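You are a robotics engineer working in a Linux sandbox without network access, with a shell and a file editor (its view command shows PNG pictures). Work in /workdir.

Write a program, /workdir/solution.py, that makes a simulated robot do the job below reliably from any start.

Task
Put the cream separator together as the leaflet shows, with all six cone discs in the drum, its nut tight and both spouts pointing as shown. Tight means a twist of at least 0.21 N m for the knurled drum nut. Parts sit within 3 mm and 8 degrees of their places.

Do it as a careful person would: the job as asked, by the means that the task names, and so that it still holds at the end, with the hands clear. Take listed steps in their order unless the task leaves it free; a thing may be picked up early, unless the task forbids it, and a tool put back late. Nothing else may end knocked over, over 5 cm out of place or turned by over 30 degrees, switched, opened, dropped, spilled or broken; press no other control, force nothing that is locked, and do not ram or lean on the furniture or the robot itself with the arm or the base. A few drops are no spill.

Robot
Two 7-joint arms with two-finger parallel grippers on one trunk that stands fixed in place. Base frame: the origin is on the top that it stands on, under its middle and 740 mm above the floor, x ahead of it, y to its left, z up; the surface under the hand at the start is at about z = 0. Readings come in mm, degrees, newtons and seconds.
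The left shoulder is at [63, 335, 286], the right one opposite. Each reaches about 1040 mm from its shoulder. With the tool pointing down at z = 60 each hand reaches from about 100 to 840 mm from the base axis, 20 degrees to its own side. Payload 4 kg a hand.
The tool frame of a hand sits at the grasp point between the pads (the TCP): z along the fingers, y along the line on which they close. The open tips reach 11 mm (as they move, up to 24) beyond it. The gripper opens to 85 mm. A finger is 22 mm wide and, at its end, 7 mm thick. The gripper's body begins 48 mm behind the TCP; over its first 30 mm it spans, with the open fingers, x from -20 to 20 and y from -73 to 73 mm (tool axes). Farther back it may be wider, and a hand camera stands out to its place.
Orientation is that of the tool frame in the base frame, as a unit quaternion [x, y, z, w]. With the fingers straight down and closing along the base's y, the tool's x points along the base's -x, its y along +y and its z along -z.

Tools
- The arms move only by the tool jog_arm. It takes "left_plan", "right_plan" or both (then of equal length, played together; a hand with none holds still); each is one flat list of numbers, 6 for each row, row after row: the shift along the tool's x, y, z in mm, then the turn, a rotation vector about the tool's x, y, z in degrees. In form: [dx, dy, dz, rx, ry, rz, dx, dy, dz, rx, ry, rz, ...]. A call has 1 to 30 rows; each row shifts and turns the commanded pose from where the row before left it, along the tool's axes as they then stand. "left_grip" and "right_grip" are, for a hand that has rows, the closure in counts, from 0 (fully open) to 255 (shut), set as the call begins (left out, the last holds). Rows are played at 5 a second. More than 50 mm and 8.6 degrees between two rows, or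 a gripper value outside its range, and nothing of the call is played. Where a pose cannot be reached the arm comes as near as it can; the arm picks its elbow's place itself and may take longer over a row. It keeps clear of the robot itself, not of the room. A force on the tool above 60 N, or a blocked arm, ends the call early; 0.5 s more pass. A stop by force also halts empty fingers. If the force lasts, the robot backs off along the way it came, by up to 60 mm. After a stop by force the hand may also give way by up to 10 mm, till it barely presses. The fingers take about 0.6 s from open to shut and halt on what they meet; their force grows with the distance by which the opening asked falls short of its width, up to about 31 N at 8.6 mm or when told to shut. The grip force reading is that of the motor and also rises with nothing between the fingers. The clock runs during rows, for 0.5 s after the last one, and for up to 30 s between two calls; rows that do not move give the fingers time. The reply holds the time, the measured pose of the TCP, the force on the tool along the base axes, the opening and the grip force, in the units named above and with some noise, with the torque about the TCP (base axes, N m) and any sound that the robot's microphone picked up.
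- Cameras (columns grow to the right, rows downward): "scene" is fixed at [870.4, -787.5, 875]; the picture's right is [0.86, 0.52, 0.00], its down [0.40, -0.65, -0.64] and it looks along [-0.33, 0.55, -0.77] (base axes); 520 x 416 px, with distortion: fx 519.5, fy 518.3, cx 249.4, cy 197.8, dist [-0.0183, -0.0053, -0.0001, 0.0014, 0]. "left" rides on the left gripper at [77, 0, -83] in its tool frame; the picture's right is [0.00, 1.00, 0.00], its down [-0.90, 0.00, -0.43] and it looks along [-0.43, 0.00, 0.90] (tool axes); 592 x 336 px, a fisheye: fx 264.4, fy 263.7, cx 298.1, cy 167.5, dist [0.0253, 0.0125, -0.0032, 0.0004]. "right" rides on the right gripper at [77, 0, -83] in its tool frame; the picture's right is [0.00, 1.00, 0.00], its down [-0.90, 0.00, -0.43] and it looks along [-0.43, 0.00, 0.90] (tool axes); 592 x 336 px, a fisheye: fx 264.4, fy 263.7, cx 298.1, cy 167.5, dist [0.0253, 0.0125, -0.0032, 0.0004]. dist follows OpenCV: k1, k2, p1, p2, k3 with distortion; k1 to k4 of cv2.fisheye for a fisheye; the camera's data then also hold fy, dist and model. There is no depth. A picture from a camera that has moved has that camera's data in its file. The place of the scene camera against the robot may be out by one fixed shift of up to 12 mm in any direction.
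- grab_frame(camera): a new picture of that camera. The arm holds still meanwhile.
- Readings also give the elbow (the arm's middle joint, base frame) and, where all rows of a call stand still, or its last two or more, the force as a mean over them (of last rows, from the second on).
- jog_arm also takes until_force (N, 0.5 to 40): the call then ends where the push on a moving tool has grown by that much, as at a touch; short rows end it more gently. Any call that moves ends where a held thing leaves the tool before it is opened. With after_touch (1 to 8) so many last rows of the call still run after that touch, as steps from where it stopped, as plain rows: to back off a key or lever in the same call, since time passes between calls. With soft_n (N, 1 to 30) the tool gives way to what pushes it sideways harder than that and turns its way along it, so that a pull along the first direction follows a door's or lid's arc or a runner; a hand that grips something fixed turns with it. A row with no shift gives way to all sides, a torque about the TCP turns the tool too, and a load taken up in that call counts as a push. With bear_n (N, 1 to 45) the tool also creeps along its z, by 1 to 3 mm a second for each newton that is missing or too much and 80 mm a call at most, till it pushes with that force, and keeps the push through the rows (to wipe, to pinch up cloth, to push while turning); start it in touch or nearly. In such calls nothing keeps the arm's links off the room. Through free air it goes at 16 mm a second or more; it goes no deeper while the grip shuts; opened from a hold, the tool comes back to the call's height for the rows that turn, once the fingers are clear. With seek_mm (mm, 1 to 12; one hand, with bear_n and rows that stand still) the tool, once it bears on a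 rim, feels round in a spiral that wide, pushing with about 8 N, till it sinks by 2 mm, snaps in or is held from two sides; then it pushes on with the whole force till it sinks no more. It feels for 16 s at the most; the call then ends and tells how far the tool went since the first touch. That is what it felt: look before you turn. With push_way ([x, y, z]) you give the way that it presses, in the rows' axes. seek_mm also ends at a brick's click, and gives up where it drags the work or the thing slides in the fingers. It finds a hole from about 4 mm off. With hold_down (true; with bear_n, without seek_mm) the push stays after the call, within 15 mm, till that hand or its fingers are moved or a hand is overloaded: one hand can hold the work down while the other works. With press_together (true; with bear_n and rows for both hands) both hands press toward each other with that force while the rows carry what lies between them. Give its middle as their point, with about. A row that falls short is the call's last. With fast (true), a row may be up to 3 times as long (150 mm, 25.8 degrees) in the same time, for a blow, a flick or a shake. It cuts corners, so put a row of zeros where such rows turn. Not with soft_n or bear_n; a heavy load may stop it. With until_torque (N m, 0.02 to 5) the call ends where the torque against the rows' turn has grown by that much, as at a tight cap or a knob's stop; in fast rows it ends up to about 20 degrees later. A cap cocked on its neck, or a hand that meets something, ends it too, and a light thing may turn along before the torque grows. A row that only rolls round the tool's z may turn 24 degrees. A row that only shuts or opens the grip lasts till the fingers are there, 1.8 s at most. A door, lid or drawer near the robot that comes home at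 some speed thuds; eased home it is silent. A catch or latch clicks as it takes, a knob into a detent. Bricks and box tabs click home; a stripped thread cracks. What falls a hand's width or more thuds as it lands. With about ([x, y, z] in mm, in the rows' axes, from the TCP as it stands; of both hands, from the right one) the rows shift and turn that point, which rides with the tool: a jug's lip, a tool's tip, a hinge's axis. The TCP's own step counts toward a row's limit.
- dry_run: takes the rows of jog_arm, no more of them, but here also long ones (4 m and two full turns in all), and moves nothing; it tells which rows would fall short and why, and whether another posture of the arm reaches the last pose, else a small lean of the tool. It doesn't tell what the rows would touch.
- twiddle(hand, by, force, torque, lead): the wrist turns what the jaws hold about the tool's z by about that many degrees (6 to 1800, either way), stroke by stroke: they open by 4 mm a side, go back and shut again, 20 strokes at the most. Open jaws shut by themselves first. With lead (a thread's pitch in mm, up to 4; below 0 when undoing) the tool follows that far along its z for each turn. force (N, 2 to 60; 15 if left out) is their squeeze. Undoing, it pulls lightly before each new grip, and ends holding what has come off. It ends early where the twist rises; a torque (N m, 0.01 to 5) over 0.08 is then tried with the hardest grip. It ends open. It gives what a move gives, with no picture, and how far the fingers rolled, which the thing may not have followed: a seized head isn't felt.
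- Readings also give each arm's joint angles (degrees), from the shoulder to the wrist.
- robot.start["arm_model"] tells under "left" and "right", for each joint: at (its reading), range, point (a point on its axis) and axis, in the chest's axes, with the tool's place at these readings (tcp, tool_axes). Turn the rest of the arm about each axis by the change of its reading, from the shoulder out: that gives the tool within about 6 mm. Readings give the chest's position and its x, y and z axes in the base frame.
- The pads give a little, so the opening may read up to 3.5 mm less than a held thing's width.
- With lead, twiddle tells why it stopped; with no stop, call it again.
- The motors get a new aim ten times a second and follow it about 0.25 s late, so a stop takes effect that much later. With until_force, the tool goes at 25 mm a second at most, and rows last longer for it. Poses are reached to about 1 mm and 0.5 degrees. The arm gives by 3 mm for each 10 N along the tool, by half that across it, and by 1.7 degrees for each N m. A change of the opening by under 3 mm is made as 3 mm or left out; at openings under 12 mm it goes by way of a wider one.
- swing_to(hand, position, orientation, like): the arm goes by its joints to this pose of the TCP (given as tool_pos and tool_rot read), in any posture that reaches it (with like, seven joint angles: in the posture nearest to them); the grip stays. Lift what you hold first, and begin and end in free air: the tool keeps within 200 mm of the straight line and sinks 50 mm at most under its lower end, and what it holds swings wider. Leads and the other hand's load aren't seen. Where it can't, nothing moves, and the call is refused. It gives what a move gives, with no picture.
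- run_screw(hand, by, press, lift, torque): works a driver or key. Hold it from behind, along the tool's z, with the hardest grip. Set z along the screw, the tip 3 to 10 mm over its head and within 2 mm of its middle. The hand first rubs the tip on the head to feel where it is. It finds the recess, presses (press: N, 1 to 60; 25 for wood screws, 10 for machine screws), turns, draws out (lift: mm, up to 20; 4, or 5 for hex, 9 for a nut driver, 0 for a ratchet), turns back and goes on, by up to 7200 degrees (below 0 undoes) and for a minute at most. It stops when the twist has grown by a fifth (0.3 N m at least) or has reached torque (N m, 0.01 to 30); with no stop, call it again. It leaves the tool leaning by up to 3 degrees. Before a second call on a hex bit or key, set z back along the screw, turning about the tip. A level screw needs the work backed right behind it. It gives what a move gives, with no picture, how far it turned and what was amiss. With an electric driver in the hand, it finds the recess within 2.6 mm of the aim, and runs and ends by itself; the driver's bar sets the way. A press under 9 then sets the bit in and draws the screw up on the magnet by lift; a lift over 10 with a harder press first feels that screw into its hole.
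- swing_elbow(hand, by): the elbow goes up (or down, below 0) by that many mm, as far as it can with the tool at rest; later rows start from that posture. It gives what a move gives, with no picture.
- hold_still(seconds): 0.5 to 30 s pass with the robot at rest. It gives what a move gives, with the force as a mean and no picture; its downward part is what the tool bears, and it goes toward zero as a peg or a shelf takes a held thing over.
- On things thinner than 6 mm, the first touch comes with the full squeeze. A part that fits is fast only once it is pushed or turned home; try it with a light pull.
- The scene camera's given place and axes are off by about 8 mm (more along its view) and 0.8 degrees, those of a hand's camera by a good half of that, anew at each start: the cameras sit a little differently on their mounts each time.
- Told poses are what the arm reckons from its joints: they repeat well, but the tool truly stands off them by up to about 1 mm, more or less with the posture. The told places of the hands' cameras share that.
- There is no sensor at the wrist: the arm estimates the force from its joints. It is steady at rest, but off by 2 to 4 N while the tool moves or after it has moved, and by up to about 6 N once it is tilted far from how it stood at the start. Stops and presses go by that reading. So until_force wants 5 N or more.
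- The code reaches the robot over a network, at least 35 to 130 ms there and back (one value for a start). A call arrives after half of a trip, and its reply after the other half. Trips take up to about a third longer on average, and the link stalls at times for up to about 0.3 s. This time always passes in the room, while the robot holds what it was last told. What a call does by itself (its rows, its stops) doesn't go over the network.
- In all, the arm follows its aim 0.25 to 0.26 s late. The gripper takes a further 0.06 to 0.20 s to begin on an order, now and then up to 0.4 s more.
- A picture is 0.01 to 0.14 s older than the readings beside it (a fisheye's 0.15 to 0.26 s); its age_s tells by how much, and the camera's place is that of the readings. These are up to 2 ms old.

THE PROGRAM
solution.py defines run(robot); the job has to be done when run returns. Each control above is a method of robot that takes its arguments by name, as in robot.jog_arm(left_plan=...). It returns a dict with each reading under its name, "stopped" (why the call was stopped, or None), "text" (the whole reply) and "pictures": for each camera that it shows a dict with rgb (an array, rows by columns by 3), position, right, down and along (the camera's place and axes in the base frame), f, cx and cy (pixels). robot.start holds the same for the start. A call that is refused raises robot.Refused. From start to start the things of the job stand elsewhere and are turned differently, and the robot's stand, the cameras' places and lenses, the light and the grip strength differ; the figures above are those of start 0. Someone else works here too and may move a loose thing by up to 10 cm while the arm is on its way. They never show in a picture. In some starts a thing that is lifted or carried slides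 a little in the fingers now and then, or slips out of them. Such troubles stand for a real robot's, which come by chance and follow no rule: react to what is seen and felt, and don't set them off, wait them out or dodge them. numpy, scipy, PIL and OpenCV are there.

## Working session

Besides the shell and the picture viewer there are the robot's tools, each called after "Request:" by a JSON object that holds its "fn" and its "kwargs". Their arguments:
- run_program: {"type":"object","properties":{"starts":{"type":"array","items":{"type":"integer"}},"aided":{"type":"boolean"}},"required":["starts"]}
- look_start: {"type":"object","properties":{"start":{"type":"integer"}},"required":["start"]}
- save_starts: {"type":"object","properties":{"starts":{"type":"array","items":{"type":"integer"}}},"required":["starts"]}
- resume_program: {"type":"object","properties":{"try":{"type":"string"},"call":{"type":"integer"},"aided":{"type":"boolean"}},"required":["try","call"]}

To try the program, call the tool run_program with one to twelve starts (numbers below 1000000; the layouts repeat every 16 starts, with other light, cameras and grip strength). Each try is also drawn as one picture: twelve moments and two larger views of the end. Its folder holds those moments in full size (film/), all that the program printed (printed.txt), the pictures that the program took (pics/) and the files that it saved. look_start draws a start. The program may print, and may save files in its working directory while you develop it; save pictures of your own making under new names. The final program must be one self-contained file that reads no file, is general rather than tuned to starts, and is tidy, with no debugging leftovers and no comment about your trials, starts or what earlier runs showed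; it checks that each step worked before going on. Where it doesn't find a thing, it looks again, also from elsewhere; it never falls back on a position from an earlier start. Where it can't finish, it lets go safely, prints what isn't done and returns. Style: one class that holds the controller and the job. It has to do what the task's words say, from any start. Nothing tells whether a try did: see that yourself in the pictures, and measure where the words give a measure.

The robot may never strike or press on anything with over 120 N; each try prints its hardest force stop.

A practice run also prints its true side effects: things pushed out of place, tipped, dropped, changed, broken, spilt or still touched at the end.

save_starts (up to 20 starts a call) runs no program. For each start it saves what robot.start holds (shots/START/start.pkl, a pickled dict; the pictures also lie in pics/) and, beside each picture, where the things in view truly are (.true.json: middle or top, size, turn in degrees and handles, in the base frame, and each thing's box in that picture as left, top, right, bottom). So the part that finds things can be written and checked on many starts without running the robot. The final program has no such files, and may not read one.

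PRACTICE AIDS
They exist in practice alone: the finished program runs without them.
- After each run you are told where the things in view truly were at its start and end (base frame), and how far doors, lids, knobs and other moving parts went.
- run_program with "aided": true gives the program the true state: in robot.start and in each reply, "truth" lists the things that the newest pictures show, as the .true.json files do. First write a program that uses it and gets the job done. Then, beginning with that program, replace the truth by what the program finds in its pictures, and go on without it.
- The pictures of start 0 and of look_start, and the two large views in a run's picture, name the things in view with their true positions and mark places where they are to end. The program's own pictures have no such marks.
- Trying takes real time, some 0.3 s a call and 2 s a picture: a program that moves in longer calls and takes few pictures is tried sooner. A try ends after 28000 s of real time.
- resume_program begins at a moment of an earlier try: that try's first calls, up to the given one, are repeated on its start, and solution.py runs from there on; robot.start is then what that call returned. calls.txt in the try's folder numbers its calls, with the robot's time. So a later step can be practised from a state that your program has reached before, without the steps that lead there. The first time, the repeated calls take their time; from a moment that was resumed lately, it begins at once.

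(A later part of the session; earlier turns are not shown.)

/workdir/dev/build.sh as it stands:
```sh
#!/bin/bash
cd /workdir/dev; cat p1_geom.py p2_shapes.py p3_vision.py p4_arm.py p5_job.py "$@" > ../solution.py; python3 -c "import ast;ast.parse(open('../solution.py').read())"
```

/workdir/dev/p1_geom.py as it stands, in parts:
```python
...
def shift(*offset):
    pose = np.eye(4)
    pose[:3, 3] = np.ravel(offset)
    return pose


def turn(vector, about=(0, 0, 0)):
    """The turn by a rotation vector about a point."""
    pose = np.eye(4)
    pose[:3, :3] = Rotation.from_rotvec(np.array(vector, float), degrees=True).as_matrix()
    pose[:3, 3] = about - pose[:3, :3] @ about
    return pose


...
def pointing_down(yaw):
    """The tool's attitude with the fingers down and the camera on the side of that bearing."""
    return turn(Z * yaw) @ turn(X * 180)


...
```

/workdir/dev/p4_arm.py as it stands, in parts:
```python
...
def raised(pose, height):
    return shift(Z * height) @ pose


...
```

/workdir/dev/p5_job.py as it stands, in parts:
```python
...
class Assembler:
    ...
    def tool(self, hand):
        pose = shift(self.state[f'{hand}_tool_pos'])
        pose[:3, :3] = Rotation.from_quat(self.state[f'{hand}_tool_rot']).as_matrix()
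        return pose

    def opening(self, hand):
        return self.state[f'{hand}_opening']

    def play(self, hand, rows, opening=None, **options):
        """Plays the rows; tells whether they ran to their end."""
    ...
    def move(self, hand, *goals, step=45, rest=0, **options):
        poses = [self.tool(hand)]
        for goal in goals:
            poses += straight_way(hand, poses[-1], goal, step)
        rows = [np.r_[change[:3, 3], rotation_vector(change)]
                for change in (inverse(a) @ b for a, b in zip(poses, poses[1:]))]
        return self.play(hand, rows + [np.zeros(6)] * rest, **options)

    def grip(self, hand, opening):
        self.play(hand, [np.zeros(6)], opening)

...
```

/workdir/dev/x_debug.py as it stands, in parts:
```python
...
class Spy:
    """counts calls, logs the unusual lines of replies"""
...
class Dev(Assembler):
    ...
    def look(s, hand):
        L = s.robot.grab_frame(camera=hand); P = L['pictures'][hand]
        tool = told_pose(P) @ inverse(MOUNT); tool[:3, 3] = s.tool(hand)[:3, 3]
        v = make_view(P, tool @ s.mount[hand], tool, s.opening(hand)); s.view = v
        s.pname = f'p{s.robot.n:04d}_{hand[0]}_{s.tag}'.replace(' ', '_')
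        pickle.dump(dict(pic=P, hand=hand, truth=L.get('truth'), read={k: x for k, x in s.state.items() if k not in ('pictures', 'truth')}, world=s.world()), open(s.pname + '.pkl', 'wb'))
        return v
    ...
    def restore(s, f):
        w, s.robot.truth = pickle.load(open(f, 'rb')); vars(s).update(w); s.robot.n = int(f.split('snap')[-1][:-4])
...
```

```bash
cd /workdir; head -c -1400 runs/023_start4/printed.txt
```

```text
-- 2 sealing ring
  locate 0.62 [ 515.66 -321.37   22.06] z[ 0. -0.] yaw 90.0 moved [ 0.7 -0.4  0.1] p0088_r_sealing_ring
  settle [ 0.7  0.1 -0.2] -> [0.04 0.37 0.58] [-0.34 -0.   -0.23] 2
  gripped pos [515.6, -321.1, 34.9] open 58.1 1.3 q [1, 41, 0, 104, 0, 34, 0] elb -1
  sight [0.08 0.58] held d [0.35 0.17 0.08] [-0.1  0.2  0. ] stand d [ 0.23 -0.62  0.12] open 57.1 p0096_r_sealing_ring
  settle [-0.6  0.6 -0.3] -> [ 0.34 -0.24 -0.52] [ 0.08  0.01 -0.06] 2
  right lined pos [520.2, -86.4, 222.5] open 57.1 0.0 q [23, 32, -7, 77, 4, 70, -2] elb -1
  down off [ 0.55 -0.55  9.58] [ 0.1  0.  -0.1] F [1.6, -0.3, 1.2] T [0.17, 0.05, -0.02] open 57.1 t 133.2 n 99
  truth [514.0, -321.0, 24.0] yaw 91.0 tilt 0 [22.0, 26.0]
== snap 102 t=135.2 sealing ring
-- 3 cone disc
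  locate 0.68 [ 676.28 -404.59   21.01] z[0. 0.] yaw 90.0 moved [0.3 1.4 0. ] p0104_r_cone_disc
  settle [-0.2 -0.  -1.4] -> [-0.48 -0.41 -0.31] [-0.11  0.11 -0.12] 2
  gripped pos [675.9, -405.0, 39.4] open 47.5 26.1 q [-6, 57, 1, 64, 0, 58, 7] elb -2
  sight [0.58 0.56] held d [0.07 0.3  0.34] [-0.1  0.   0. ] stand d [ 0.1   0.75 -0.03] open 47.5 p0112_r_cone_disc
  right lined pos [520.5, -86.0, 221.2] open 47.5 25.4 q [23, 33, -7, 77, 4, 70, -2] elb -1
  down off [ 0.24 -0.68  6.21] [-0.1  0.2 -0.1] F [1.6, -2.0, 1.2] T [0.41, 0.17, -0.01] open 47.5 t 152.5 n 113
  truth [([520.0, -87.0, 140.0], 0)]
== snap 116 t=154.4 cone disc
-- 4 cone disc
  locate 0.65 [ 675.56 -319.57   20.98] z[0. 0.] yaw 90.0 moved [ 0.6  1.4 -0. ] p0118_r_cone_disc
  settle [0.2 0.3 0.6] -> [0.54 0.07 0.62] [-0.11 -0.11 -0.  ] 2
  gripped pos [676.1, -319.5, 39.9] open 47.5 25.1 q [1, 56, 0, 66, 0, 57, 0] elb -1
  sight [0.58 0.58] held d [ 0.18 -0.01  0.35] [ 0.3 -0.   0. ] stand d [-0.25 -0.35  0.1 ] open 47.5 p0126_r_cone_disc
  settle [-0.8  0.  -0.1] -> [-0.58  0.15 -0.02] [-0.01  0.44  0.05] 2
  right lined pos [519.9, -85.5, 221.7] open 47.5 25.0 q [23, 33, -7, 77, 4, 70, -2] elb -1
  down off [-0.37 -0.27  2.88] [-0.1 -0.2  0.1] F [3.6, -1.1, 2.5] T [0.33, 0.36, -0.04] open 47.5 t 173.1 n 129
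  truth [([520.0, -87.0, 140.0], 0), ([520.0, -87.0, 145.0], 0)]
== snap 132 t=175.0 cone disc
-- 5 cone disc
  locate 0.69 [ 675.29 -234.76   20.99] z[0. 0.] yaw 90.0 moved [ 0.3  1.2 -0. ] p0134_r_cone_disc
  settle [ 0.1  0.8 -0.2] -> [ 1.01 -0.14  0.21] [-0.13  0.1   0.06] 2
  gripped pos [675.4, -234.7, 39.6] open 45.9 26.0 q [7, 57, -2, 64, 2, 58, 5] elb -1
  sight [0.62 0.54] held d [-0.35 -0.15  0.39] [-0.1 -0.   0. ] stand d [ 0.11  0.16 -0.01] open 45.9 p0142_r_cone_disc
  right lined pos [520.9, -85.4, 221.1] open 45.9 25.6 q [23, 33, -7, 77, 4, 69, -2] elb -1
  down off [0.38 0.72 3.86] [-0.2  0.  -0. ] F [-0.1, -2.6, 3.3] T [0.54, 0.02, -0.05] open 45.9 t 190.8 n 143
  truth [([520.0, -86.0, 140.0], 0), ([520.0, -86.0, 145.0], 0), ([521.0, -86.0, 150.0], 1)]
== snap 146 t=192.8 cone disc
-- 6 cone disc
  locate 0.69 [ 596.33 -405.16   20.99] z[ 0. -0.] yaw 90.0 moved [ 0.3  0.8 -0. ] p0148_r_cone_disc
  settle [-0.4  0.4 -1. ] -> [-0.13  0.16  0.51] [-0.   -0.11 -0.12] 1
  gripped pos [596.7, -404.5, 40.2] open 47.5 25.8 q [-7, 48, 1, 85, 0, 46, 8] elb -2
  sight [0.55 0.58] held d [-0.04 -0.44  0.33] [ 0.5 -0.1  0. ] stand d [-0.14  0.01  0.06] open 47.5 p0155_r_cone_disc
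  settle [-0.3 -0.   1.5] -> [-0.45 -0.04 -0.14] [ 0.13  0.02 -0.05] 1
  right lined pos [519.9, -85.3, 221.9] open 47.5 25.8 q [23, 32, -7, 77, 5, 69, -3] elb -1
  down off [ 0.56 -0.05  5.06] [ 0.3 -0.2  0.1] F [1.0, -1.3, 5.4] T [0.24, 0.15, -0.01] open 47.5 t 209.6 n 157
== snap 158 t=209.6 stuck
   ![159] the right tool went since the first touch: [3.4, -3.3, -1.0]
  sought off [ 3.96 -3.15  3.96] [ 1.1  0.  -0.3] F [-1.7, 4.4, 9.4] T [0.47, 0.17, -0.18] open 47.5 t 226.5 n 159
  truth [([519.0, -86.0, 140.0], 0), ([519.0, -86.0, 145.0], 0), ([519.0, -86.0, 149.0], 0), ([519.0, -86.0, 154.0], 0)]
== snap 162 t=228.9 cone disc
-- 7 cone disc
  locate 0.67 [ 595.72 -320.29   20.99] z[0. 0.] yaw 90.0 moved [ 0.7  0.7 -0. ] p0164_r_cone_disc
  gripped pos [595.8, -319.9, 39.7] open 47.5 25.5 q [1, 47, 0, 86, 0, 46, 0] elb -1
  sight [0.52 0.53] held d [ 0.07 -0.05  0.24] [ 0.5  0.8 -0. ] stand d [ 0.38  0.02 -0.03] open 47.5 p0170_r_cone_disc
  settle [-0.5 -0.   0.4] -> [ 0.48 -0.62  0.39] [ 0.01  0.03 -0.31] 2
  right lined pos [521.1, -85.8, 221.8] open 47.5 25.6 q [23, 33, -7, 76, 5, 71, -3] elb -1
  down off [0.19 0
```

```bash
cd /workdir/dev
cat > e12.py <<'E'
def run(robot):
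    b = Dev(Spy(robot)); h='right'; rng = np.random.default_rng(int(abs(robot.start['right_tool_pos'][0]) * 10))
    import sys, io; out = open('log.txt', 'w'); sys.stdout = io.StringIO()
    b.move(h, shift(520, -400, 300) @ pointing_down(0)); b.look(h)
    R = lambda: b.robot.truth['sealing ring']
    c = np.array(R()['centre']); tool = shift(c[0], c[1], 22 - 8 + 19.4) @ pointing_down(0)
    b.move(h, raised(tool, 130), opening=70); b.look(h); c = np.array(R()['centre'])
    def o(): x = R(); return f"[{b.opening(h)} {b.state[h+'_finger_force']} slip {(b.tool(h)-tool)[2,3] - x['centre'][2] + 24:.0f} t{x['tilt']}]"
    b.move(h, raised(tool, 15), rest=1)
    for k in range(12):
        w = rng.choice([57.9, 57.55, 57.2]); pre = rng.choice([62, 67])
        b.grip(h, pre); b.move(h, tool, step=8, rest=1)
        b.play(h, [np.zeros(6)], w); s = f'{w} {pre} {o()} y{(b.tool(h)-tool)[1,3]:.1f}'
        b.play(h, [np.r_[0, 0, -16, 0, 0, 0]]); s += o()
        if R()['centre'][2] > 32:
            b.play(h, [np.zeros(6)] * 3); s += o()
        if R()['centre'][2] > 36:
            up = b.tool(h); b.move(h, raised(up, 150), shift(0, 130, 150) @ up @ turn(Z * 25), rest=2); s += ' carried' + o()
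            b.move(h, raised(up, 150), raised(up, 20), rest=1); s += o()
        z = R()['centre'][2]
        if z > 30: b.move(h, raised(tool, (b.tool(h)-tool)[2,3] + 28 - z), step=8, rest=1)
        print(s, file=out, flush=True)
        b.grip(h, 66)
        if R()['tilt'] > 3 or np.abs(np.array(R()['centre']) - c).max() > 2.5: print('lost', R(), file=out); break
    out.close()
E
./build.sh x_debug.py e12.py
```

```text
(no output)
```

Request:
{"fn": "run_program", "kwargs": {"starts": [0,2,3,5,6,9], "aided": true}}

```text
start 0: the program ran to its end; ended at 77 s after 70 calls; force stops 0; side effects: none; picture: runs/024_start0/film.png
truly, at the start (base frame, mm): separator stand middle [526.0, -179.0, 62.0], turned 91.0 degrees; crank middle [452.0, 44.0, 21.0], turned 87.0 degrees; drum bottom middle [411.0, -549.0, 42.0], turned 146.0 degrees; sealing ring middle [500.0, -405.0, 24.0], turned 91.0 degrees; cone disc middle [661.0, -488.0, 29.0], turned 91.0 degrees; cone disc middle [660.0, -403.0, 29.0], turned 91.0 degrees; cone disc middle [659.0, -318.0, 29.0], turned 91.0 degrees; cone disc middle [581.0, -489.0, 29.0], turned 91.0 degrees; cone disc middle [580.0, -404.0, 29.0], turned 91.0 degrees; cone disc middle [579.0, -319.0, 29.0], turned 91.0 degrees; drum hood middle [676.0, -172.0, 25.0], turned 36.0 degrees; skim milk spout middle [662.0, 62.0, 44.0], turned 37.0 degrees; cream spout middle [558.0, 73.0, 31.0], turned 137.0 degrees; float chamber middle [665.0, 268.0, 31.0], turned 156.0 degrees; float middle [494.0, -491.0, 24.0], turned 74.0 degrees; milk tank middle [460.0, 302.0, 51.0], turned -130.0 degrees
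truly, at the end (base frame, mm): separator stand middle [526.0, -179.0, 62.0], turned 91.0 degrees; crank middle [452.0, 44.0, 21.0], turned 87.0 degrees; drum bottom middle [411.0, -549.0, 42.0], turned 146.0 degrees; sealing ring middle [498.0, -405.0, 25.0], turned 82.0 degrees; cone disc middle [661.0, -488.0, 29.0], turned 91.0 degrees; cone disc middle [660.0, -403.0, 29.0], turned 91.0 degrees; cone disc middle [659.0, -318.0, 29.0], turned 91.0 degrees; cone disc middle [581.0, -489.0, 29.0], turned 91.0 degrees; cone disc middle [580.0, -404.0, 29.0], turned 91.0 degrees; cone disc middle [579.0, -319.0, 29.0], turned 91.0 degrees; drum hood middle [676.0, -172.0, 25.0], turned 36.0 degrees; skim milk spout middle [662.0, 62.0, 44.0], turned 37.0 degrees; cream spout middle [558.0, 73.0, 31.0], turned 137.0 degrees; float chamber middle [665.0, 268.0, 31.0], turned 156.0 degrees; float middle [494.0, -491.0, 24.0], turned 74.0 degrees; milk tank middle [460.0, 302.0, 51.0], turned -130.0 degrees

start 2: the program ran to its end; ended at 49 s after 43 calls; force stops 0; side effects: none; picture: runs/024_start2/film.png
truly, at the start (base frame, mm): separator stand middle [520.0, -175.0, 62.0], turned 90.0 degrees; crank middle [421.0, 56.0, 21.0], turned 80.0 degrees; drum bottom middle [496.0, -570.0, 44.0], turned -130.0 degrees; sealing ring middle [505.0, -420.0, 24.0], turned 90.0 degrees; cone disc middle [665.0, -505.0, 29.0], turned 90.0 degrees; cone disc middle [665.0, -420.0, 29.0], turned 90.0 degrees; cone disc middle [665.0, -335.0, 29.0], turned 90.0 degrees; cone disc middle [585.0, -505.0, 29.0], turned 90.0 degrees; cone disc middle [585.0, -420.0, 29.0], turned 90.0 degrees; cone disc middle [585.0, -335.0, 29.0], turned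 90.0 degrees; drum hood middle [422.0, -446.0, 35.0], turned 23.0 degrees; skim milk spout middle [632.0, 48.0, 44.0], turned 30.0 degrees; cream spout middle [529.0, 72.0, 31.0], turned 130.0 degrees; float chamber middle [700.0, 283.0, 27.0], turned 91.0 degrees; float middle [588.0, -604.0, 14.0], turned 74.0 degrees; milk tank middle [483.0, 271.0, 53.0], turned 172.0 degrees
truly, at the end (base frame, mm): separator stand middle [520.0, -175.0, 62.0], turned 90.0 degrees; crank middle [421.0, 56.0, 21.0], turned 80.0 degrees; drum bottom middle [496.0, -570.0, 44.0], turned -130.0 degrees; sealing ring middle [502.0, -369.0, 18.0], turned 81.0 degrees; cone disc middle [665.0, -505.0, 29.0], turned 90.0 degrees; cone disc middle [665.0, -420.0, 29.0], turned 90.0 degrees; cone disc middle [665.0, -335.0, 29.0], turned 90.0 degrees; cone disc middle [585.0, -505.0, 29.0], turned 90.0 degrees; cone disc middle [585.0, -420.0, 29.0], turned 90.0 degrees; cone disc middle [585.0, -335.0, 29.0], turned 90.0 degrees; drum hood middle [422.0, -446.0, 35.0], turned 23.0 degrees; skim milk spout middle [632.0, 48.0, 44.0], turned 30.0 degrees; cream spout middle [529.0, 72.0, 31.0], turned 130.0 degrees; float chamber middle [700.0, 283.0, 27.0], turned 91.0 degrees; float middle [588.0, -604.0, 14.0], turned 74.0 degrees; milk tank middle [483.0, 271.0, 53.0], turned 172.0 degrees

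start 3: the program ran to its end; ended at 61 s after 49 calls; force stops 0; side effects: none; picture: runs/024_start3/film.png
truly, at the start (base frame, mm): separator stand middle [511.0, -180.0, 62.0], turned 89.0 degrees; crank middle [442.0, 52.0, 21.0], turned 101.0 degrees; drum bottom middle [668.0, -244.0, 42.0], turned -31.0 degrees; sealing ring middle [520.0, -403.0, 24.0], turned 88.0 degrees; cone disc middle [677.0, -494.0, 29.0], turned 88.0 degrees; cone disc middle [680.0, -409.0, 29.0], turned 88.0 degrees; cone disc middle [683.0, -324.0, 29.0], turned 88.0 degrees; cone disc middle [597.0, -491.0, 29.0], turned 88.0 degrees; cone disc middle [600.0, -406.0, 29.0], turned 88.0 degrees; cone disc middle [603.0, -321.0, 29.0], turned 88.0 degrees; drum hood middle [523.0, -318.0, 35.0], turned 88.0 degrees; skim milk spout middle [643.0, 118.0, 44.0], turned 51.0 degrees; cream spout middle [538.0, 104.0, 31.0], turned 151.0 degrees; float chamber middle [606.0, 360.0, 27.0], turned 111.0 degrees; float middle [523.0, -599.0, 14.0], turned 124.0 degrees; milk tank middle [430.0, 218.0, 53.0], turned 101.0 degrees
truly, at the end (base frame, mm): separator stand middle [511.0, -180.0, 62.0], turned 89.0 degrees; crank middle [442.0, 52.0, 21.0], turned 101.0 degrees; drum bottom middle [668.0, -244.0, 42.0], turned -31.0 degrees; sealing ring middle [520.0, -399.0, 25.0], turned 83.0 degrees; cone disc middle [677.0, -494.0, 29.0], turned 88.0 degrees; cone disc middle [680.0, -409.0, 29.0], turned 88.0 degrees; cone disc middle [683.0, -324.0, 29.0], turned 88.0 degrees; cone disc middle [597.0, -491.0, 29.0], turned 88.0 degrees; cone disc middle [600.0, -406.0, 29.0], turned 88.0 degrees; cone disc middle [603.0, -321.0, 29.0], turned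 88.0 degrees; drum hood middle [523.0, -318.0, 35.0], turned 88.0 degrees; skim milk spout middle [643.0, 118.0, 44.0], turned 51.0 degrees; cream spout middle [538.0, 104.0, 31.0], turned 151.0 degrees; float chamber middle [606.0, 360.0, 27.0], turned 111.0 degrees; float middle [523.0, -599.0, 14.0], turned 124.0 degrees; milk tank middle [430.0, 218.0, 53.0], turned 101.0 degrees

start 5: the program ran to its end; ended at 107 s after 88 calls; force stops 0; side effects: none; picture: runs/024_start5/film.png
truly, at the start (base frame, mm): separator stand middle [509.0, -79.0, 62.0], turned 93.0 degrees; crank middle [431.0, 138.0, 21.0], turned 92.0 degrees; drum bottom middle [401.0, -429.0, 52.0], turned 8.0 degrees; sealing ring middle [505.0, -320.0, 24.0], turned 90.0 degrees; cone disc middle [665.0, -405.0, 29.0], turned 90.0 degrees; cone disc middle [665.0, -320.0, 29.0], turned 90.0 degrees; cone disc middle [665.0, -235.0, 29.0], turned 90.0 degrees; cone disc middle [585.0, -405.0, 29.0], turned 90.0 degrees; cone disc middle [585.0, -320.0, 29.0], turned 90.0 degrees; cone disc middle [585.0, -235.0, 29.0], turned 90.0 degrees; drum hood middle [691.0, -108.0, 25.0], turned 127.0 degrees; skim milk spout middle [638.0, 174.0, 44.0], turned 42.0 degrees; cream spout middle [533.0, 175.0, 31.0], turned 142.0 degrees; float chamber middle [632.0, 433.0, 26.0], turned 9.0 degrees; float middle [498.0, -436.0, 24.0], turned 54.0 degrees; milk tank middle [491.0, 398.0, 51.0], turned 5.0 degrees
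truly, at the end (base frame, mm): separator stand middle [509.0, -79.0, 62.0], turned 93.0 degrees; crank middle [431.0, 138.0, 21.0], turned 92.0 degrees; drum bottom middle [401.0, -429.0, 52.0], turned 9.0 degrees; sealing ring middle [505.0, -320.0, 24.0], turned 91.0 degrees; cone disc middle [665.0, -405.0, 29.0], turned 90.0 degrees; cone disc middle [665.0, -320.0, 29.0], turned 90.0 degrees; cone disc middle [665.0, -235.0, 29.0], turned 90.0 degrees; cone disc middle [585.0, -405.0, 29.0], turned 90.0 degrees; cone disc middle [585.0, -320.0, 29.0], turned 90.0 degrees; cone disc middle [585.0, -235.0, 29.0], turned 90.0 degrees; drum hood middle [691.0, -108.0, 25.0], turned 127.0 degrees; skim milk spout middle [638.0, 174.0, 44.0], turned 42.0 degrees; cream spout middle [533.0, 175.0, 31.0], turned 142.0 degrees; float chamber middle [632.0, 433.0, 26.0], turned 9.0 degrees; float middle [498.0, -436.0, 24.0], turned 55.0 degrees; milk tank middle [491.0, 398.0, 51.0], turned 5.0 degrees

start 6: the program ran to its end; ended at 110 s after 89 calls; force stops 0; side effects: none; picture: runs/024_start6/film.png
truly, at the start (base frame, mm): separator stand middle [523.0, -171.0, 62.0], turned 81.0 degrees; crank middle [425.0, 33.0, 21.0], turned 92.0 degrees; drum bottom middle [484.0, -522.0, 52.0], turned -19.0 degrees; sealing ring middle [508.0, -421.0, 24.0], turned 91.0 degrees; cone disc middle [670.0, -502.0, 29.0], turned 91.0 degrees; cone disc middle [668.0, -417.0, 29.0], turned 91.0 degrees; cone disc middle [666.0, -332.0, 29.0], turned 91.0 degrees; cone disc middle [590.0, -504.0, 29.0], turned 91.0 degrees; cone disc middle [588.0, -419.0, 29.0], turned 91.0 degrees; cone disc middle [586.0, -334.0, 29.0], turned 91.0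 degrees; drum hood middle [561.0, -638.0, 25.0], turned 35.0 degrees; skim milk spout middle [632.0, 70.0, 44.0], turned 42.0 degrees; cream spout middle [527.0, 71.0, 31.0], turned 142.0 degrees; float chamber middle [647.0, 316.0, 27.0], turned 11.0 degrees; float middle [388.0, -141.0, 14.0], turned 142.0 degrees; milk tank middle [396.0, 271.0, 53.0], turned -57.0 degrees
truly, at the end (base frame, mm): separator stand middle [523.0, -171.0, 62.0], turned 81.0 degrees; crank middle [425.0, 33.0, 21.0], turned 92.0 degrees; drum bottom middle [484.0, -522.0, 52.0], turned -19.0 degrees; sealing ring middle [510.0, -419.0, 25.0], turned 91.0 degrees; cone disc middle [670.0, -502.0, 29.0], turned 91.0 degrees; cone disc middle [668.0, -417.0, 29.0], turned 91.0 degrees; cone disc middle [666.0, -332.0, 29.0], turned 91.0 degrees; cone disc middle [590.0, -504.0, 29.0], turned 91.0 degrees; cone disc middle [588.0, -419.0, 29.0], turned 91.0 degrees; cone disc middle [586.0, -334.0, 29.0], turned 91.0 degrees; drum hood middle [561.0, -638.0, 25.0], turned 35.0 degrees; skim milk spout middle [632.0, 70.0, 44.0], turned 42.0 degrees; cream spout middle [527.0, 71.0, 31.0], turned 142.0 degrees; float chamber middle [647.0, 316.0, 27.0], turned 11.0 degrees; float middle [388.0, -141.0, 14.0], turned 142.0 degrees; milk tank middle [396.0, 271.0, 53.0], turned -57.0 degrees

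start 9: the program ran to its end; ended at 85 s after 77 calls; force stops 0; side effects: none; picture: runs/024_start9/film.png
truly, at the start (base frame, mm): separator stand middle [517.0, -174.0, 62.0], turned 95.0 degrees; crank middle [461.0, 61.0, 21.0], turned 89.0 degrees; drum bottom middle [497.0, -504.0, 52.0], turned 86.0 degrees; sealing ring middle [503.0, -420.0, 24.0], turned 86.0 degrees; cone disc middle [657.0, -516.0, 29.0], turned 86.0 degrees; cone disc middle [663.0, -431.0, 29.0], turned 86.0 degrees; cone disc middle [668.0, -346.0, 29.0], turned 86.0 degrees; cone disc middle [577.0, -510.0, 29.0], turned 86.0 degrees; cone disc middle [583.0, -425.0, 29.0], turned 86.0 degrees; cone disc middle [589.0, -340.0, 29.0], turned 86.0 degrees; drum hood middle [509.0, -335.0, 35.0], turned 86.0 degrees; skim milk spout middle [670.0, 87.0, 44.0], turned 39.0 degrees; cream spout middle [566.0, 94.0, 31.0], turned 139.0 degrees; float chamber middle [707.0, 335.0, 27.0], turned 86.0 degrees; float middle [417.0, -527.0, 24.0], turned -154.0 degrees; milk tank middle [560.0, 333.0, 49.0], turned 172.0 degrees
truly, at the end (base frame, mm): separator stand middle [517.0, -174.0, 62.0], turned 95.0 degrees; crank middle [461.0, 61.0, 21.0], turned 89.0 degrees; drum bottom middle [497.0, -504.0, 52.0], turned 86.0 degrees; sealing ring middle [504.0, -420.0, 24.0], turned 77.0 degrees; cone disc middle [657.0, -516.0, 29.0], turned 86.0 degrees; cone disc middle [662.0, -431.0, 29.0], turned 86.0 degrees; cone disc middle [668.0, -346.0, 29.0], turned 86.0 degrees; cone disc middle [577.0, -510.0, 29.0], turned 86.0 degrees; cone disc middle [583.0, -425.0, 29.0], turned 86.0 degrees; cone disc middle [589.0, -340.0, 29.0], turned 86.0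 degrees; drum hood middle [509.0, -335.0, 35.0], turned 86.0 degrees; skim milk spout middle [670.0, 87.0, 44.0], turned 39.0 degrees; cream spout middle [566.0, 94.0, 31.0], turned 139.0 degrees; float chamber middle [707.0, 335.0, 27.0], turned 86.0 degrees; float middle [417.0, -527.0, 24.0], turned -154.0 degrees; milk tank middle [560.0, 333.0, 49.0], turned 172.0 degrees
```

```bash
cd /workdir; for d in runs/024_*; do echo $d; cat $d/log.txt; done
```

```text
runs/024_start0
57.9 62 [58.0 0.0 slip -0 t0] y0.5[58.0 0.1 slip 16 t0]
57.9 67 [58.0 0.0 slip 0 t0] y0.2[58.0 0.1 slip 16 t0]
57.55 62 [57.5 1.4 slip 0 t0] y0.1[57.3 0.6 slip 6 t3][57.5 0.5 slip 9 t3]
57.9 62 [58.0 0.0 slip 0 t0] y-0.2[58.0 0.0 slip 17 t0]
57.2 62 [57.5 1.7 slip -0 t0] y-0.3[57.5 0.4 slip 6 t0][57.3 0.0 slip 16 t0]
57.9 67 [58.0 0.0 slip 0 t0] y0.3[58.0 0.0 slip 16 t0]
57.2 62 [57.5 1.8 slip -0 t1] y0.5[57.5 0.6 slip 7 t0][57.3 0.1 slip 16 t0]
57.9 67 [58.0 0.0 slip -0 t0] y-0.5[58.0 0.0 slip 16 t0]
57.2 62 [57.5 1.3 slip -0 t1] y-0.3[57.3 0.4 slip 6 t1][56.8 0.1 slip 16 t0]
57.2 62 [57.5 1.8 slip -0 t1] y-0.3[57.3 0.5 slip 6 t3][57.3 0.2 slip 6 t3]
57.2 67 [57.5 0.8 slip 0 t1] y0.8[57.5 0.7 slip 3 t2][57.5 0.4 slip 3 t2] carried[57.3 0.0 slip 166 t4][57.3 0.0 slip 34 t4]
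lost {'name': 'sealing ring', 'centre': [498.0, -405.0, 25.0], 'size': [58.0, 58.0, 4.0], 'yaw': 82.0, 'tilt': 4, 'foot_top_z': [21.0, 29.0]}
runs/024_start2
57.9 67 [58.3 0.1 slip -0 t0] y0.0[58.3 0.0 slip 16 t0]
57.9 67 [58.3 0.0 slip -0 t0] y-0.5[58.3 0.0 slip 16 t0]
57.2 62 [58.0 1.5 slip 0 t1] y-0.2[57.6 0.4 slip 4 t1][57.6 0.3 slip 4 t1]
57.55 62 [58.0 0.8 slip -1 t2] y-0.5[57.6 0.8 slip 6 t3][57.2 0.1 slip 16 t0]
57.55 67 [58.0 1.0 slip -0 t1] y-0.1[57.6 1.1 slip 5 t1][57.6 0.4 slip 5 t1]
57.9 67 [58.0 0.6 slip -1 t2] y-0.2[58.0 0.8 slip -0 t2][57.6 0.7 slip -0 t2] carried[57.6 0.1 slip 171 t13][57.6 0.0 slip 41 t13]
lost {'name': 'sealing ring', 'centre': [502.0, -369.0, 18.0], 'size': [58.0, 58.0, 4.0], 'yaw': 81.0, 'tilt': 13, 'foot_top_z': [8.0, 28.0]}
runs/024_start3
57.2 62 [57.6 0.7 slip 0 t0] y-0.3[57.6 0.1 slip 6 t0][57.6 0.5 slip 6 t0]
57.55 67 [57.6 0.5 slip -0 t0] y0.2[57.6 0.4 slip -0 t0][57.6 0.4 slip 0 t0] carried[57.6 0.6 slip -0 t0][57.6 0.1 slip -0 t1]
57.2 67 [57.6 0.3 slip 0 t0] y-0.7[57.6 0.3 slip 4 t2][57.6 0.5 slip 4 t2]
57.9 62 [57.6 0.1 slip 0 t0] y-0.1[57.6 0.3 slip 6 t1][57.6 0.0 slip 7 t1]
57.2 67 [57.6 0.8 slip -0 t1] y-0.1[57.2 0.5 slip 7 t0][56.9 0.1 slip 16 t0]
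57.2 62 [57.6 1.1 slip -1 t5] y0.9[57.2 0.4 slip 3 t5][57.2 0.5 slip 3 t5] carried[56.9 0.1 slip 165 t9][56.9 0.1 slip 35 t9]
lost {'name': 'sealing ring', 'centre': [520.0, -399.0, 25.0], 'size': [58.0, 58.0, 4.0], 'yaw': 83.0, 'tilt': 9, 'foot_top_z': [17.0, 32.0]}
runs/024_start5
57.2 67 [58.0 1.8 slip 0 t1] y-0.7[57.1 0.0 slip 16 t0]
57.55 62 [58.0 1.5 slip 1 t0] y-0.2[57.7 0.1 slip 5 t1][57.1 0.7 slip 5 t1]
57.2 67 [58.0 1.5 slip 0 t0] y0.2[57.7 0.9 slip 7 t2][57.1 0.0 slip 16 t0]
57.55 62 [58.0 0.8 slip -0 t0] y0.5[57.7 0.4 slip 4 t1][57.7 0.6 slip 4 t1]
57.55 62 [58.0 0.5 slip 1 t0] y-0.2[58.0 0.4 slip 0 t0][58.0 0.3 slip -0 t0] carried[58.0 0.3 slip -0 t0][58.0 0.7 slip 0 t0]
57.2 62 [58.0 2.7 slip -0 t2] y-0.1[57.1 0.9 slip 7 t2][56.8 0.1 slip 17 t0]
57.9 62 [58.0 0.6 slip -0 t1] y0.0[58.0 0.7 slip -1 t1][58.0 0.2 slip -0 t1] carried[58.0 0.1 slip -1 t1][58.0 0.4 slip -1 t0]
57.2 67 [58.0 2.3 slip 0 t0] y0.1[56.8 0.1 slip 12 t0]
57.55 62 [58.0 0.1 slip 0 t0] y-0.1[58.0 0.6 slip -0 t0][58.0 0.1 slip -0 t0] carried[58.0 0.3 slip 0 t0][58.0 0.3 slip -0 t0]
57.9 67 [58.0 0.8 slip 0 t0] y0.0[58.0 0.5 slip 1 t0][58.0 0.4 slip 1 t0] carried[58.0 0.1 slip 1 t0][58.0 0.2 slip 1 t0]
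57.2 62 [58.0 2.0 slip 0 t0] y0.9[57.1 0.8 slip 7 t1][56.8 0.1 slip 16 t0]
57.2 62 [58.0 2.3 slip 0 t1] y0.2[56.8 0.1 slip 17 t0]
runs/024_start6
57.9 62 [58.1 0.0 slip -1 t0] y-0.4[58.1 0.0 slip 15 t0]
57.55 62 [57.6 1.6 slip -0 t1] y0.2[57.6 1.2 slip 4 t1][57.6 0.4 slip 4 t1]
57.2 62 [57.6 0.2 slip -0 t0] y1.3[58.1 0.5 slip 2 t2][58.1 0.2 slip 2 t2] carried[58.1 0.1 slip 2 t2][58.1 0.2 slip 3 t2]
57.9 67 [58.1 0.0 slip 0 t0] y0.8[58.1 0.0 slip 3 t0][58.1 0.0 slip 4 t0]
57.2 67 [57.6 2.3 slip 0 t1] y0.2[57.1 0.6 slip 5 t1][57.1 0.8 slip 6 t1]
57.55 62 [57.6 1.5 slip -0 t1] y0.1[57.1 0.0 slip 5 t1][57.6 0.0 slip 5 t1]
57.2 62 [57.6 0.4 slip -0 t0] y0.3[57.6 0.4 slip -0 t1][57.6 0.2 slip -0 t0] carried[57.6 0.0 slip 0 t0][57.6 0.5 slip -0 t0]
57.2 62 [57.6 0.1 slip 0 t0] y-0.9[57.6 0.6 slip 1 t0][57.6 0.2 slip 1 t0] carried[57.6 0.1 slip 0 t0][57.6 0.3 slip 0 t0]
57.55 62 [57.6 0.0 slip -0 t0] y0.8[58.1 0.1 slip 2 t0][58.1 0.0 slip 1 t0] carried[58.1 0.0 slip 2 t1][58.1 0.2 slip 3 t1]
57.2 62 [57.6 2.2 slip -0 t1] y0.4[57.1 0.3 slip 5 t1][56.9 0.1 slip 15 t0]
57.9 67 [58.1 0.0 slip 0 t0] y0.1[58.1 0.0 slip 2 t1][58.1 0.1 slip 1 t1] carried[58.1 0.0 slip 1 t1][58.1 0.5 slip 3 t0]
lost {'name': 'sealing ring', 'centre': [510.0, -419.0, 25.0], 'size': [58.0, 58.0, 4.0], 'yaw': 91.0, 'tilt': 9, 'foot_top_z': [17.0, 32.0]}
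runs/024_start9
57.2 62 [57.5 1.1 slip 0 t1] y0.1[57.2 0.4 slip 2 t1][57.2 0.2 slip 2 t1] carried[57.2 0.8 slip 6 t1][57.2 0.3 slip 6 t1]
57.2 67 [57.5 0.6 slip 0 t1] y-0.2[57.5 0.4 slip 5 t0][57.5 0.5 slip 6 t0]
57.9 67 [57.5 0.0 slip 0 t0] y-0.3[57.5 0.0 slip 2 t0][57.5 0.0 slip 2 t0] carried[57.5 0.1 slip 2 t0][57.5 0.1 slip 2 t0]
57.9 67 [57.5 0.0 slip -0 t0] y-0.2[57.5 0.2 slip 7 t1][57.5 0.1 slip 7 t1]
57.9 62 [57.5 0.0 slip -0 t0] y0.5[57.5 0.0 slip 16 t0]
57.55 62 [57.5 0.0 slip 0 t0] y-0.2[57.5 0.1 slip 17 t0]
57.55 62 [57.5 0.0 slip -0 t0] y0.0[57.5 0.1 slip 16 t0]
57.2 62 [57.5 0.0 slip -0 t0] y0.5[57.5 0.0 slip 16 t0]
57.9 67 [57.5 0.1 slip 0 t0] y-0.6[57.5 0.1 slip 17 t0]
57.2 67 [57.5 0.0 slip 0 t0] y0.1[57.5 0.2 slip 17 t0]
57.2 62 [57.5 0.1 slip -0 t0] y0.3[57.5 0.1 slip 16 t0]
57.55 67 [57.5 0.0 slip -0 t0] y-0.1[57.5 0.0 slip 16 t0]
```

```bash
cd /workdir/dev; cat > e11.py <<'E'
def run(robot):
    b = Dev(Spy(robot)); b.restore('/workdir/runs/015_start4/snap90.pkl'); h='right'
    tool = raised(b.tool(h), -5); c = np.array([514.9, -321.1, 0]); tool[:2, 3] = c[:2]
    R = lambda: b.robot.truth['sealing ring']
    def o(): x = R(); return f"[{b.opening(h)} {b.state[h+'_finger_force']} slip {(b.tool(h)-tool)[2,3] - x['centre'][2] + 24:.0f} t{x['tilt']} y{x['yaw']}]"
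    for a in (0, 3, 6, 9, 12, 15, 18, 21, 24, 30):
        b.move(h, turn(Z * a, c) @ tool, rest=1, opening=64); b.play(h, [np.zeros(6)], 54.5); print(a, o(), end=' '); b.grip(h, 64)
    print()
    for w in (56.5, 55.5, 54):
        a = R()['yaw'] - 90 + 11
        b.move(h, turn(Z * a, c) @ tool, step=10, rest=1, opening=64)
        b.play(h, [np.zeros(6)], w); print(w, o(), end=' ')
        b.play(h, [np.r_[0, 0, -16, 0, 0, 0]]); print(o(), end=' ')
        b.play(h, [np.zeros(6)] * 10); print(o())
        z = R()['centre'][2]
        if z > 30: b.look(h); b.move(h, raised(b.tool(h), 24 + 4 - z), step=6, rest=1)
        b.grip(h, 66)
        if R()['tilt'] > 3: print('tilted', o()); break
E
./build.sh x_debug.py e11.py
```

```text
(no output)
```

Request:
{"fn": "resume_program", "kwargs": {"try": "015_start4", "call": 90, "aided": true}}

```text
start 4: the program ran to its end; ended at 170 s after 49 calls; force stops 0; side effects: none; picture: runs/025_start4/film.png
truly, at the start (base frame, mm): separator stand middle [520.0, -75.0, 62.0], turned 90.0 degrees; crank middle [423.0, 149.0, 21.0], turned 88.0 degrees; drum bottom middle [471.0, -413.0, 52.0], turned 47.0 degrees; sealing ring middle [515.0, -321.0, 24.0], turned 90.0 degrees; cone disc middle [676.0, -406.0, 29.0], turned 90.0 degrees; cone disc middle [675.0, -321.0, 29.0], turned 90.0 degrees; cone disc middle [675.0, -236.0, 29.0], turned 90.0 degrees; cone disc middle [596.0, -406.0, 29.0], turned 90.0 degrees; cone disc middle [595.0, -321.0, 29.0], turned 90.0 degrees; cone disc middle [595.0, -236.0, 29.0], turned 90.0 degrees; drum hood middle [673.0, -75.0, 25.0], turned 31.0 degrees; skim milk spout middle [632.0, 171.0, 44.0], turned 38.0 degrees; cream spout middle [527.0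, 180.0, 31.0], turned 138.0 degrees; float chamber middle [653.0, 369.0, 31.0], turned -144.0 degrees; float middle [410.0, -288.0, 24.0], turned 84.0 degrees; milk tank middle [446.0, 314.0, 53.0], turned 88.0 degrees
truly, at the end (base frame, mm): separator stand middle [520.0, -75.0, 62.0], turned 90.0 degrees; crank middle [520.0, -2.0, 47.0], turned 90.0 degrees; drum bottom middle [520.0, -86.0, 154.0], turned 81.0 degrees; sealing ring middle [514.0, -321.0, 24.0], turned 83.0 degrees; cone disc middle [675.0, -405.0, 29.0], turned 90.0 degrees; cone disc middle [675.0, -320.0, 29.0], turned 90.0 degrees; cone disc middle [675.0, -235.0, 29.0], turned 90.0 degrees; cone disc middle [595.0, -406.0, 29.0], turned 90.0 degrees; cone disc middle [595.0, -321.0, 29.0], turned 90.0 degrees; cone disc middle [595.0, -236.0, 29.0], turned 90.0 degrees; drum hood middle [673.0, -75.0, 25.0], turned 31.0 degrees; skim milk spout middle [632.0, 171.0, 44.0], turned 38.0 degrees; cream spout middle [527.0, 180.0, 31.0], turned 138.0 degrees; float chamber middle [653.0, 369.0, 31.0], turned -144.0 degrees; float middle [410.0, -287.0, 24.0], turned 84.0 degrees; milk tank middle [446.0, 314.0, 53.0], turned 88.0 degrees
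0 [58.1 7.7 slip 0 t1 y90.0] 3 [57.8 7.4 slip -0 t1 y90.0] 6 [57.8 6.7 slip 0 t1 y90.0] 9 [57.1 4.7 slip -0 t0 y90.0] 12 [56.4 3.6 slip -0 t1 y90.0] 15 [56.1 4.0 slip 1 t1 y90.0] 18 [56.4 3.8 slip -0 t0 y90.0] 21 [57.1 6.1 slip -0 t1 y90.0] 24 [57.8 6.1 slip -1 t2 y90.0] 30 [58.1 7.1 slip -0 t2 y90.0] 
56.5 [56.4 0.4 slip -0 t1 y89.0] [56.4 0.2 slip 2 t2 y88.0] [56.4 0.3 slip 2 t2 y88.0]
55.5 [56.1 1.3 slip 0 t0 y84.0] [55.4 0.9 slip 4 t1 y84.0] [56.1 1.4 slip 7 t1 y84.0]
54 [56.8 5.5 slip 0 t0 y84.0] [54.1 0.0 slip 16 t1 y83.0]    ![138] stopped in row 1 (right hand): the held thing left the tool; the commanded pose is now the measured one
[54.1 0.1 slip 16 t0 y83.0]
```

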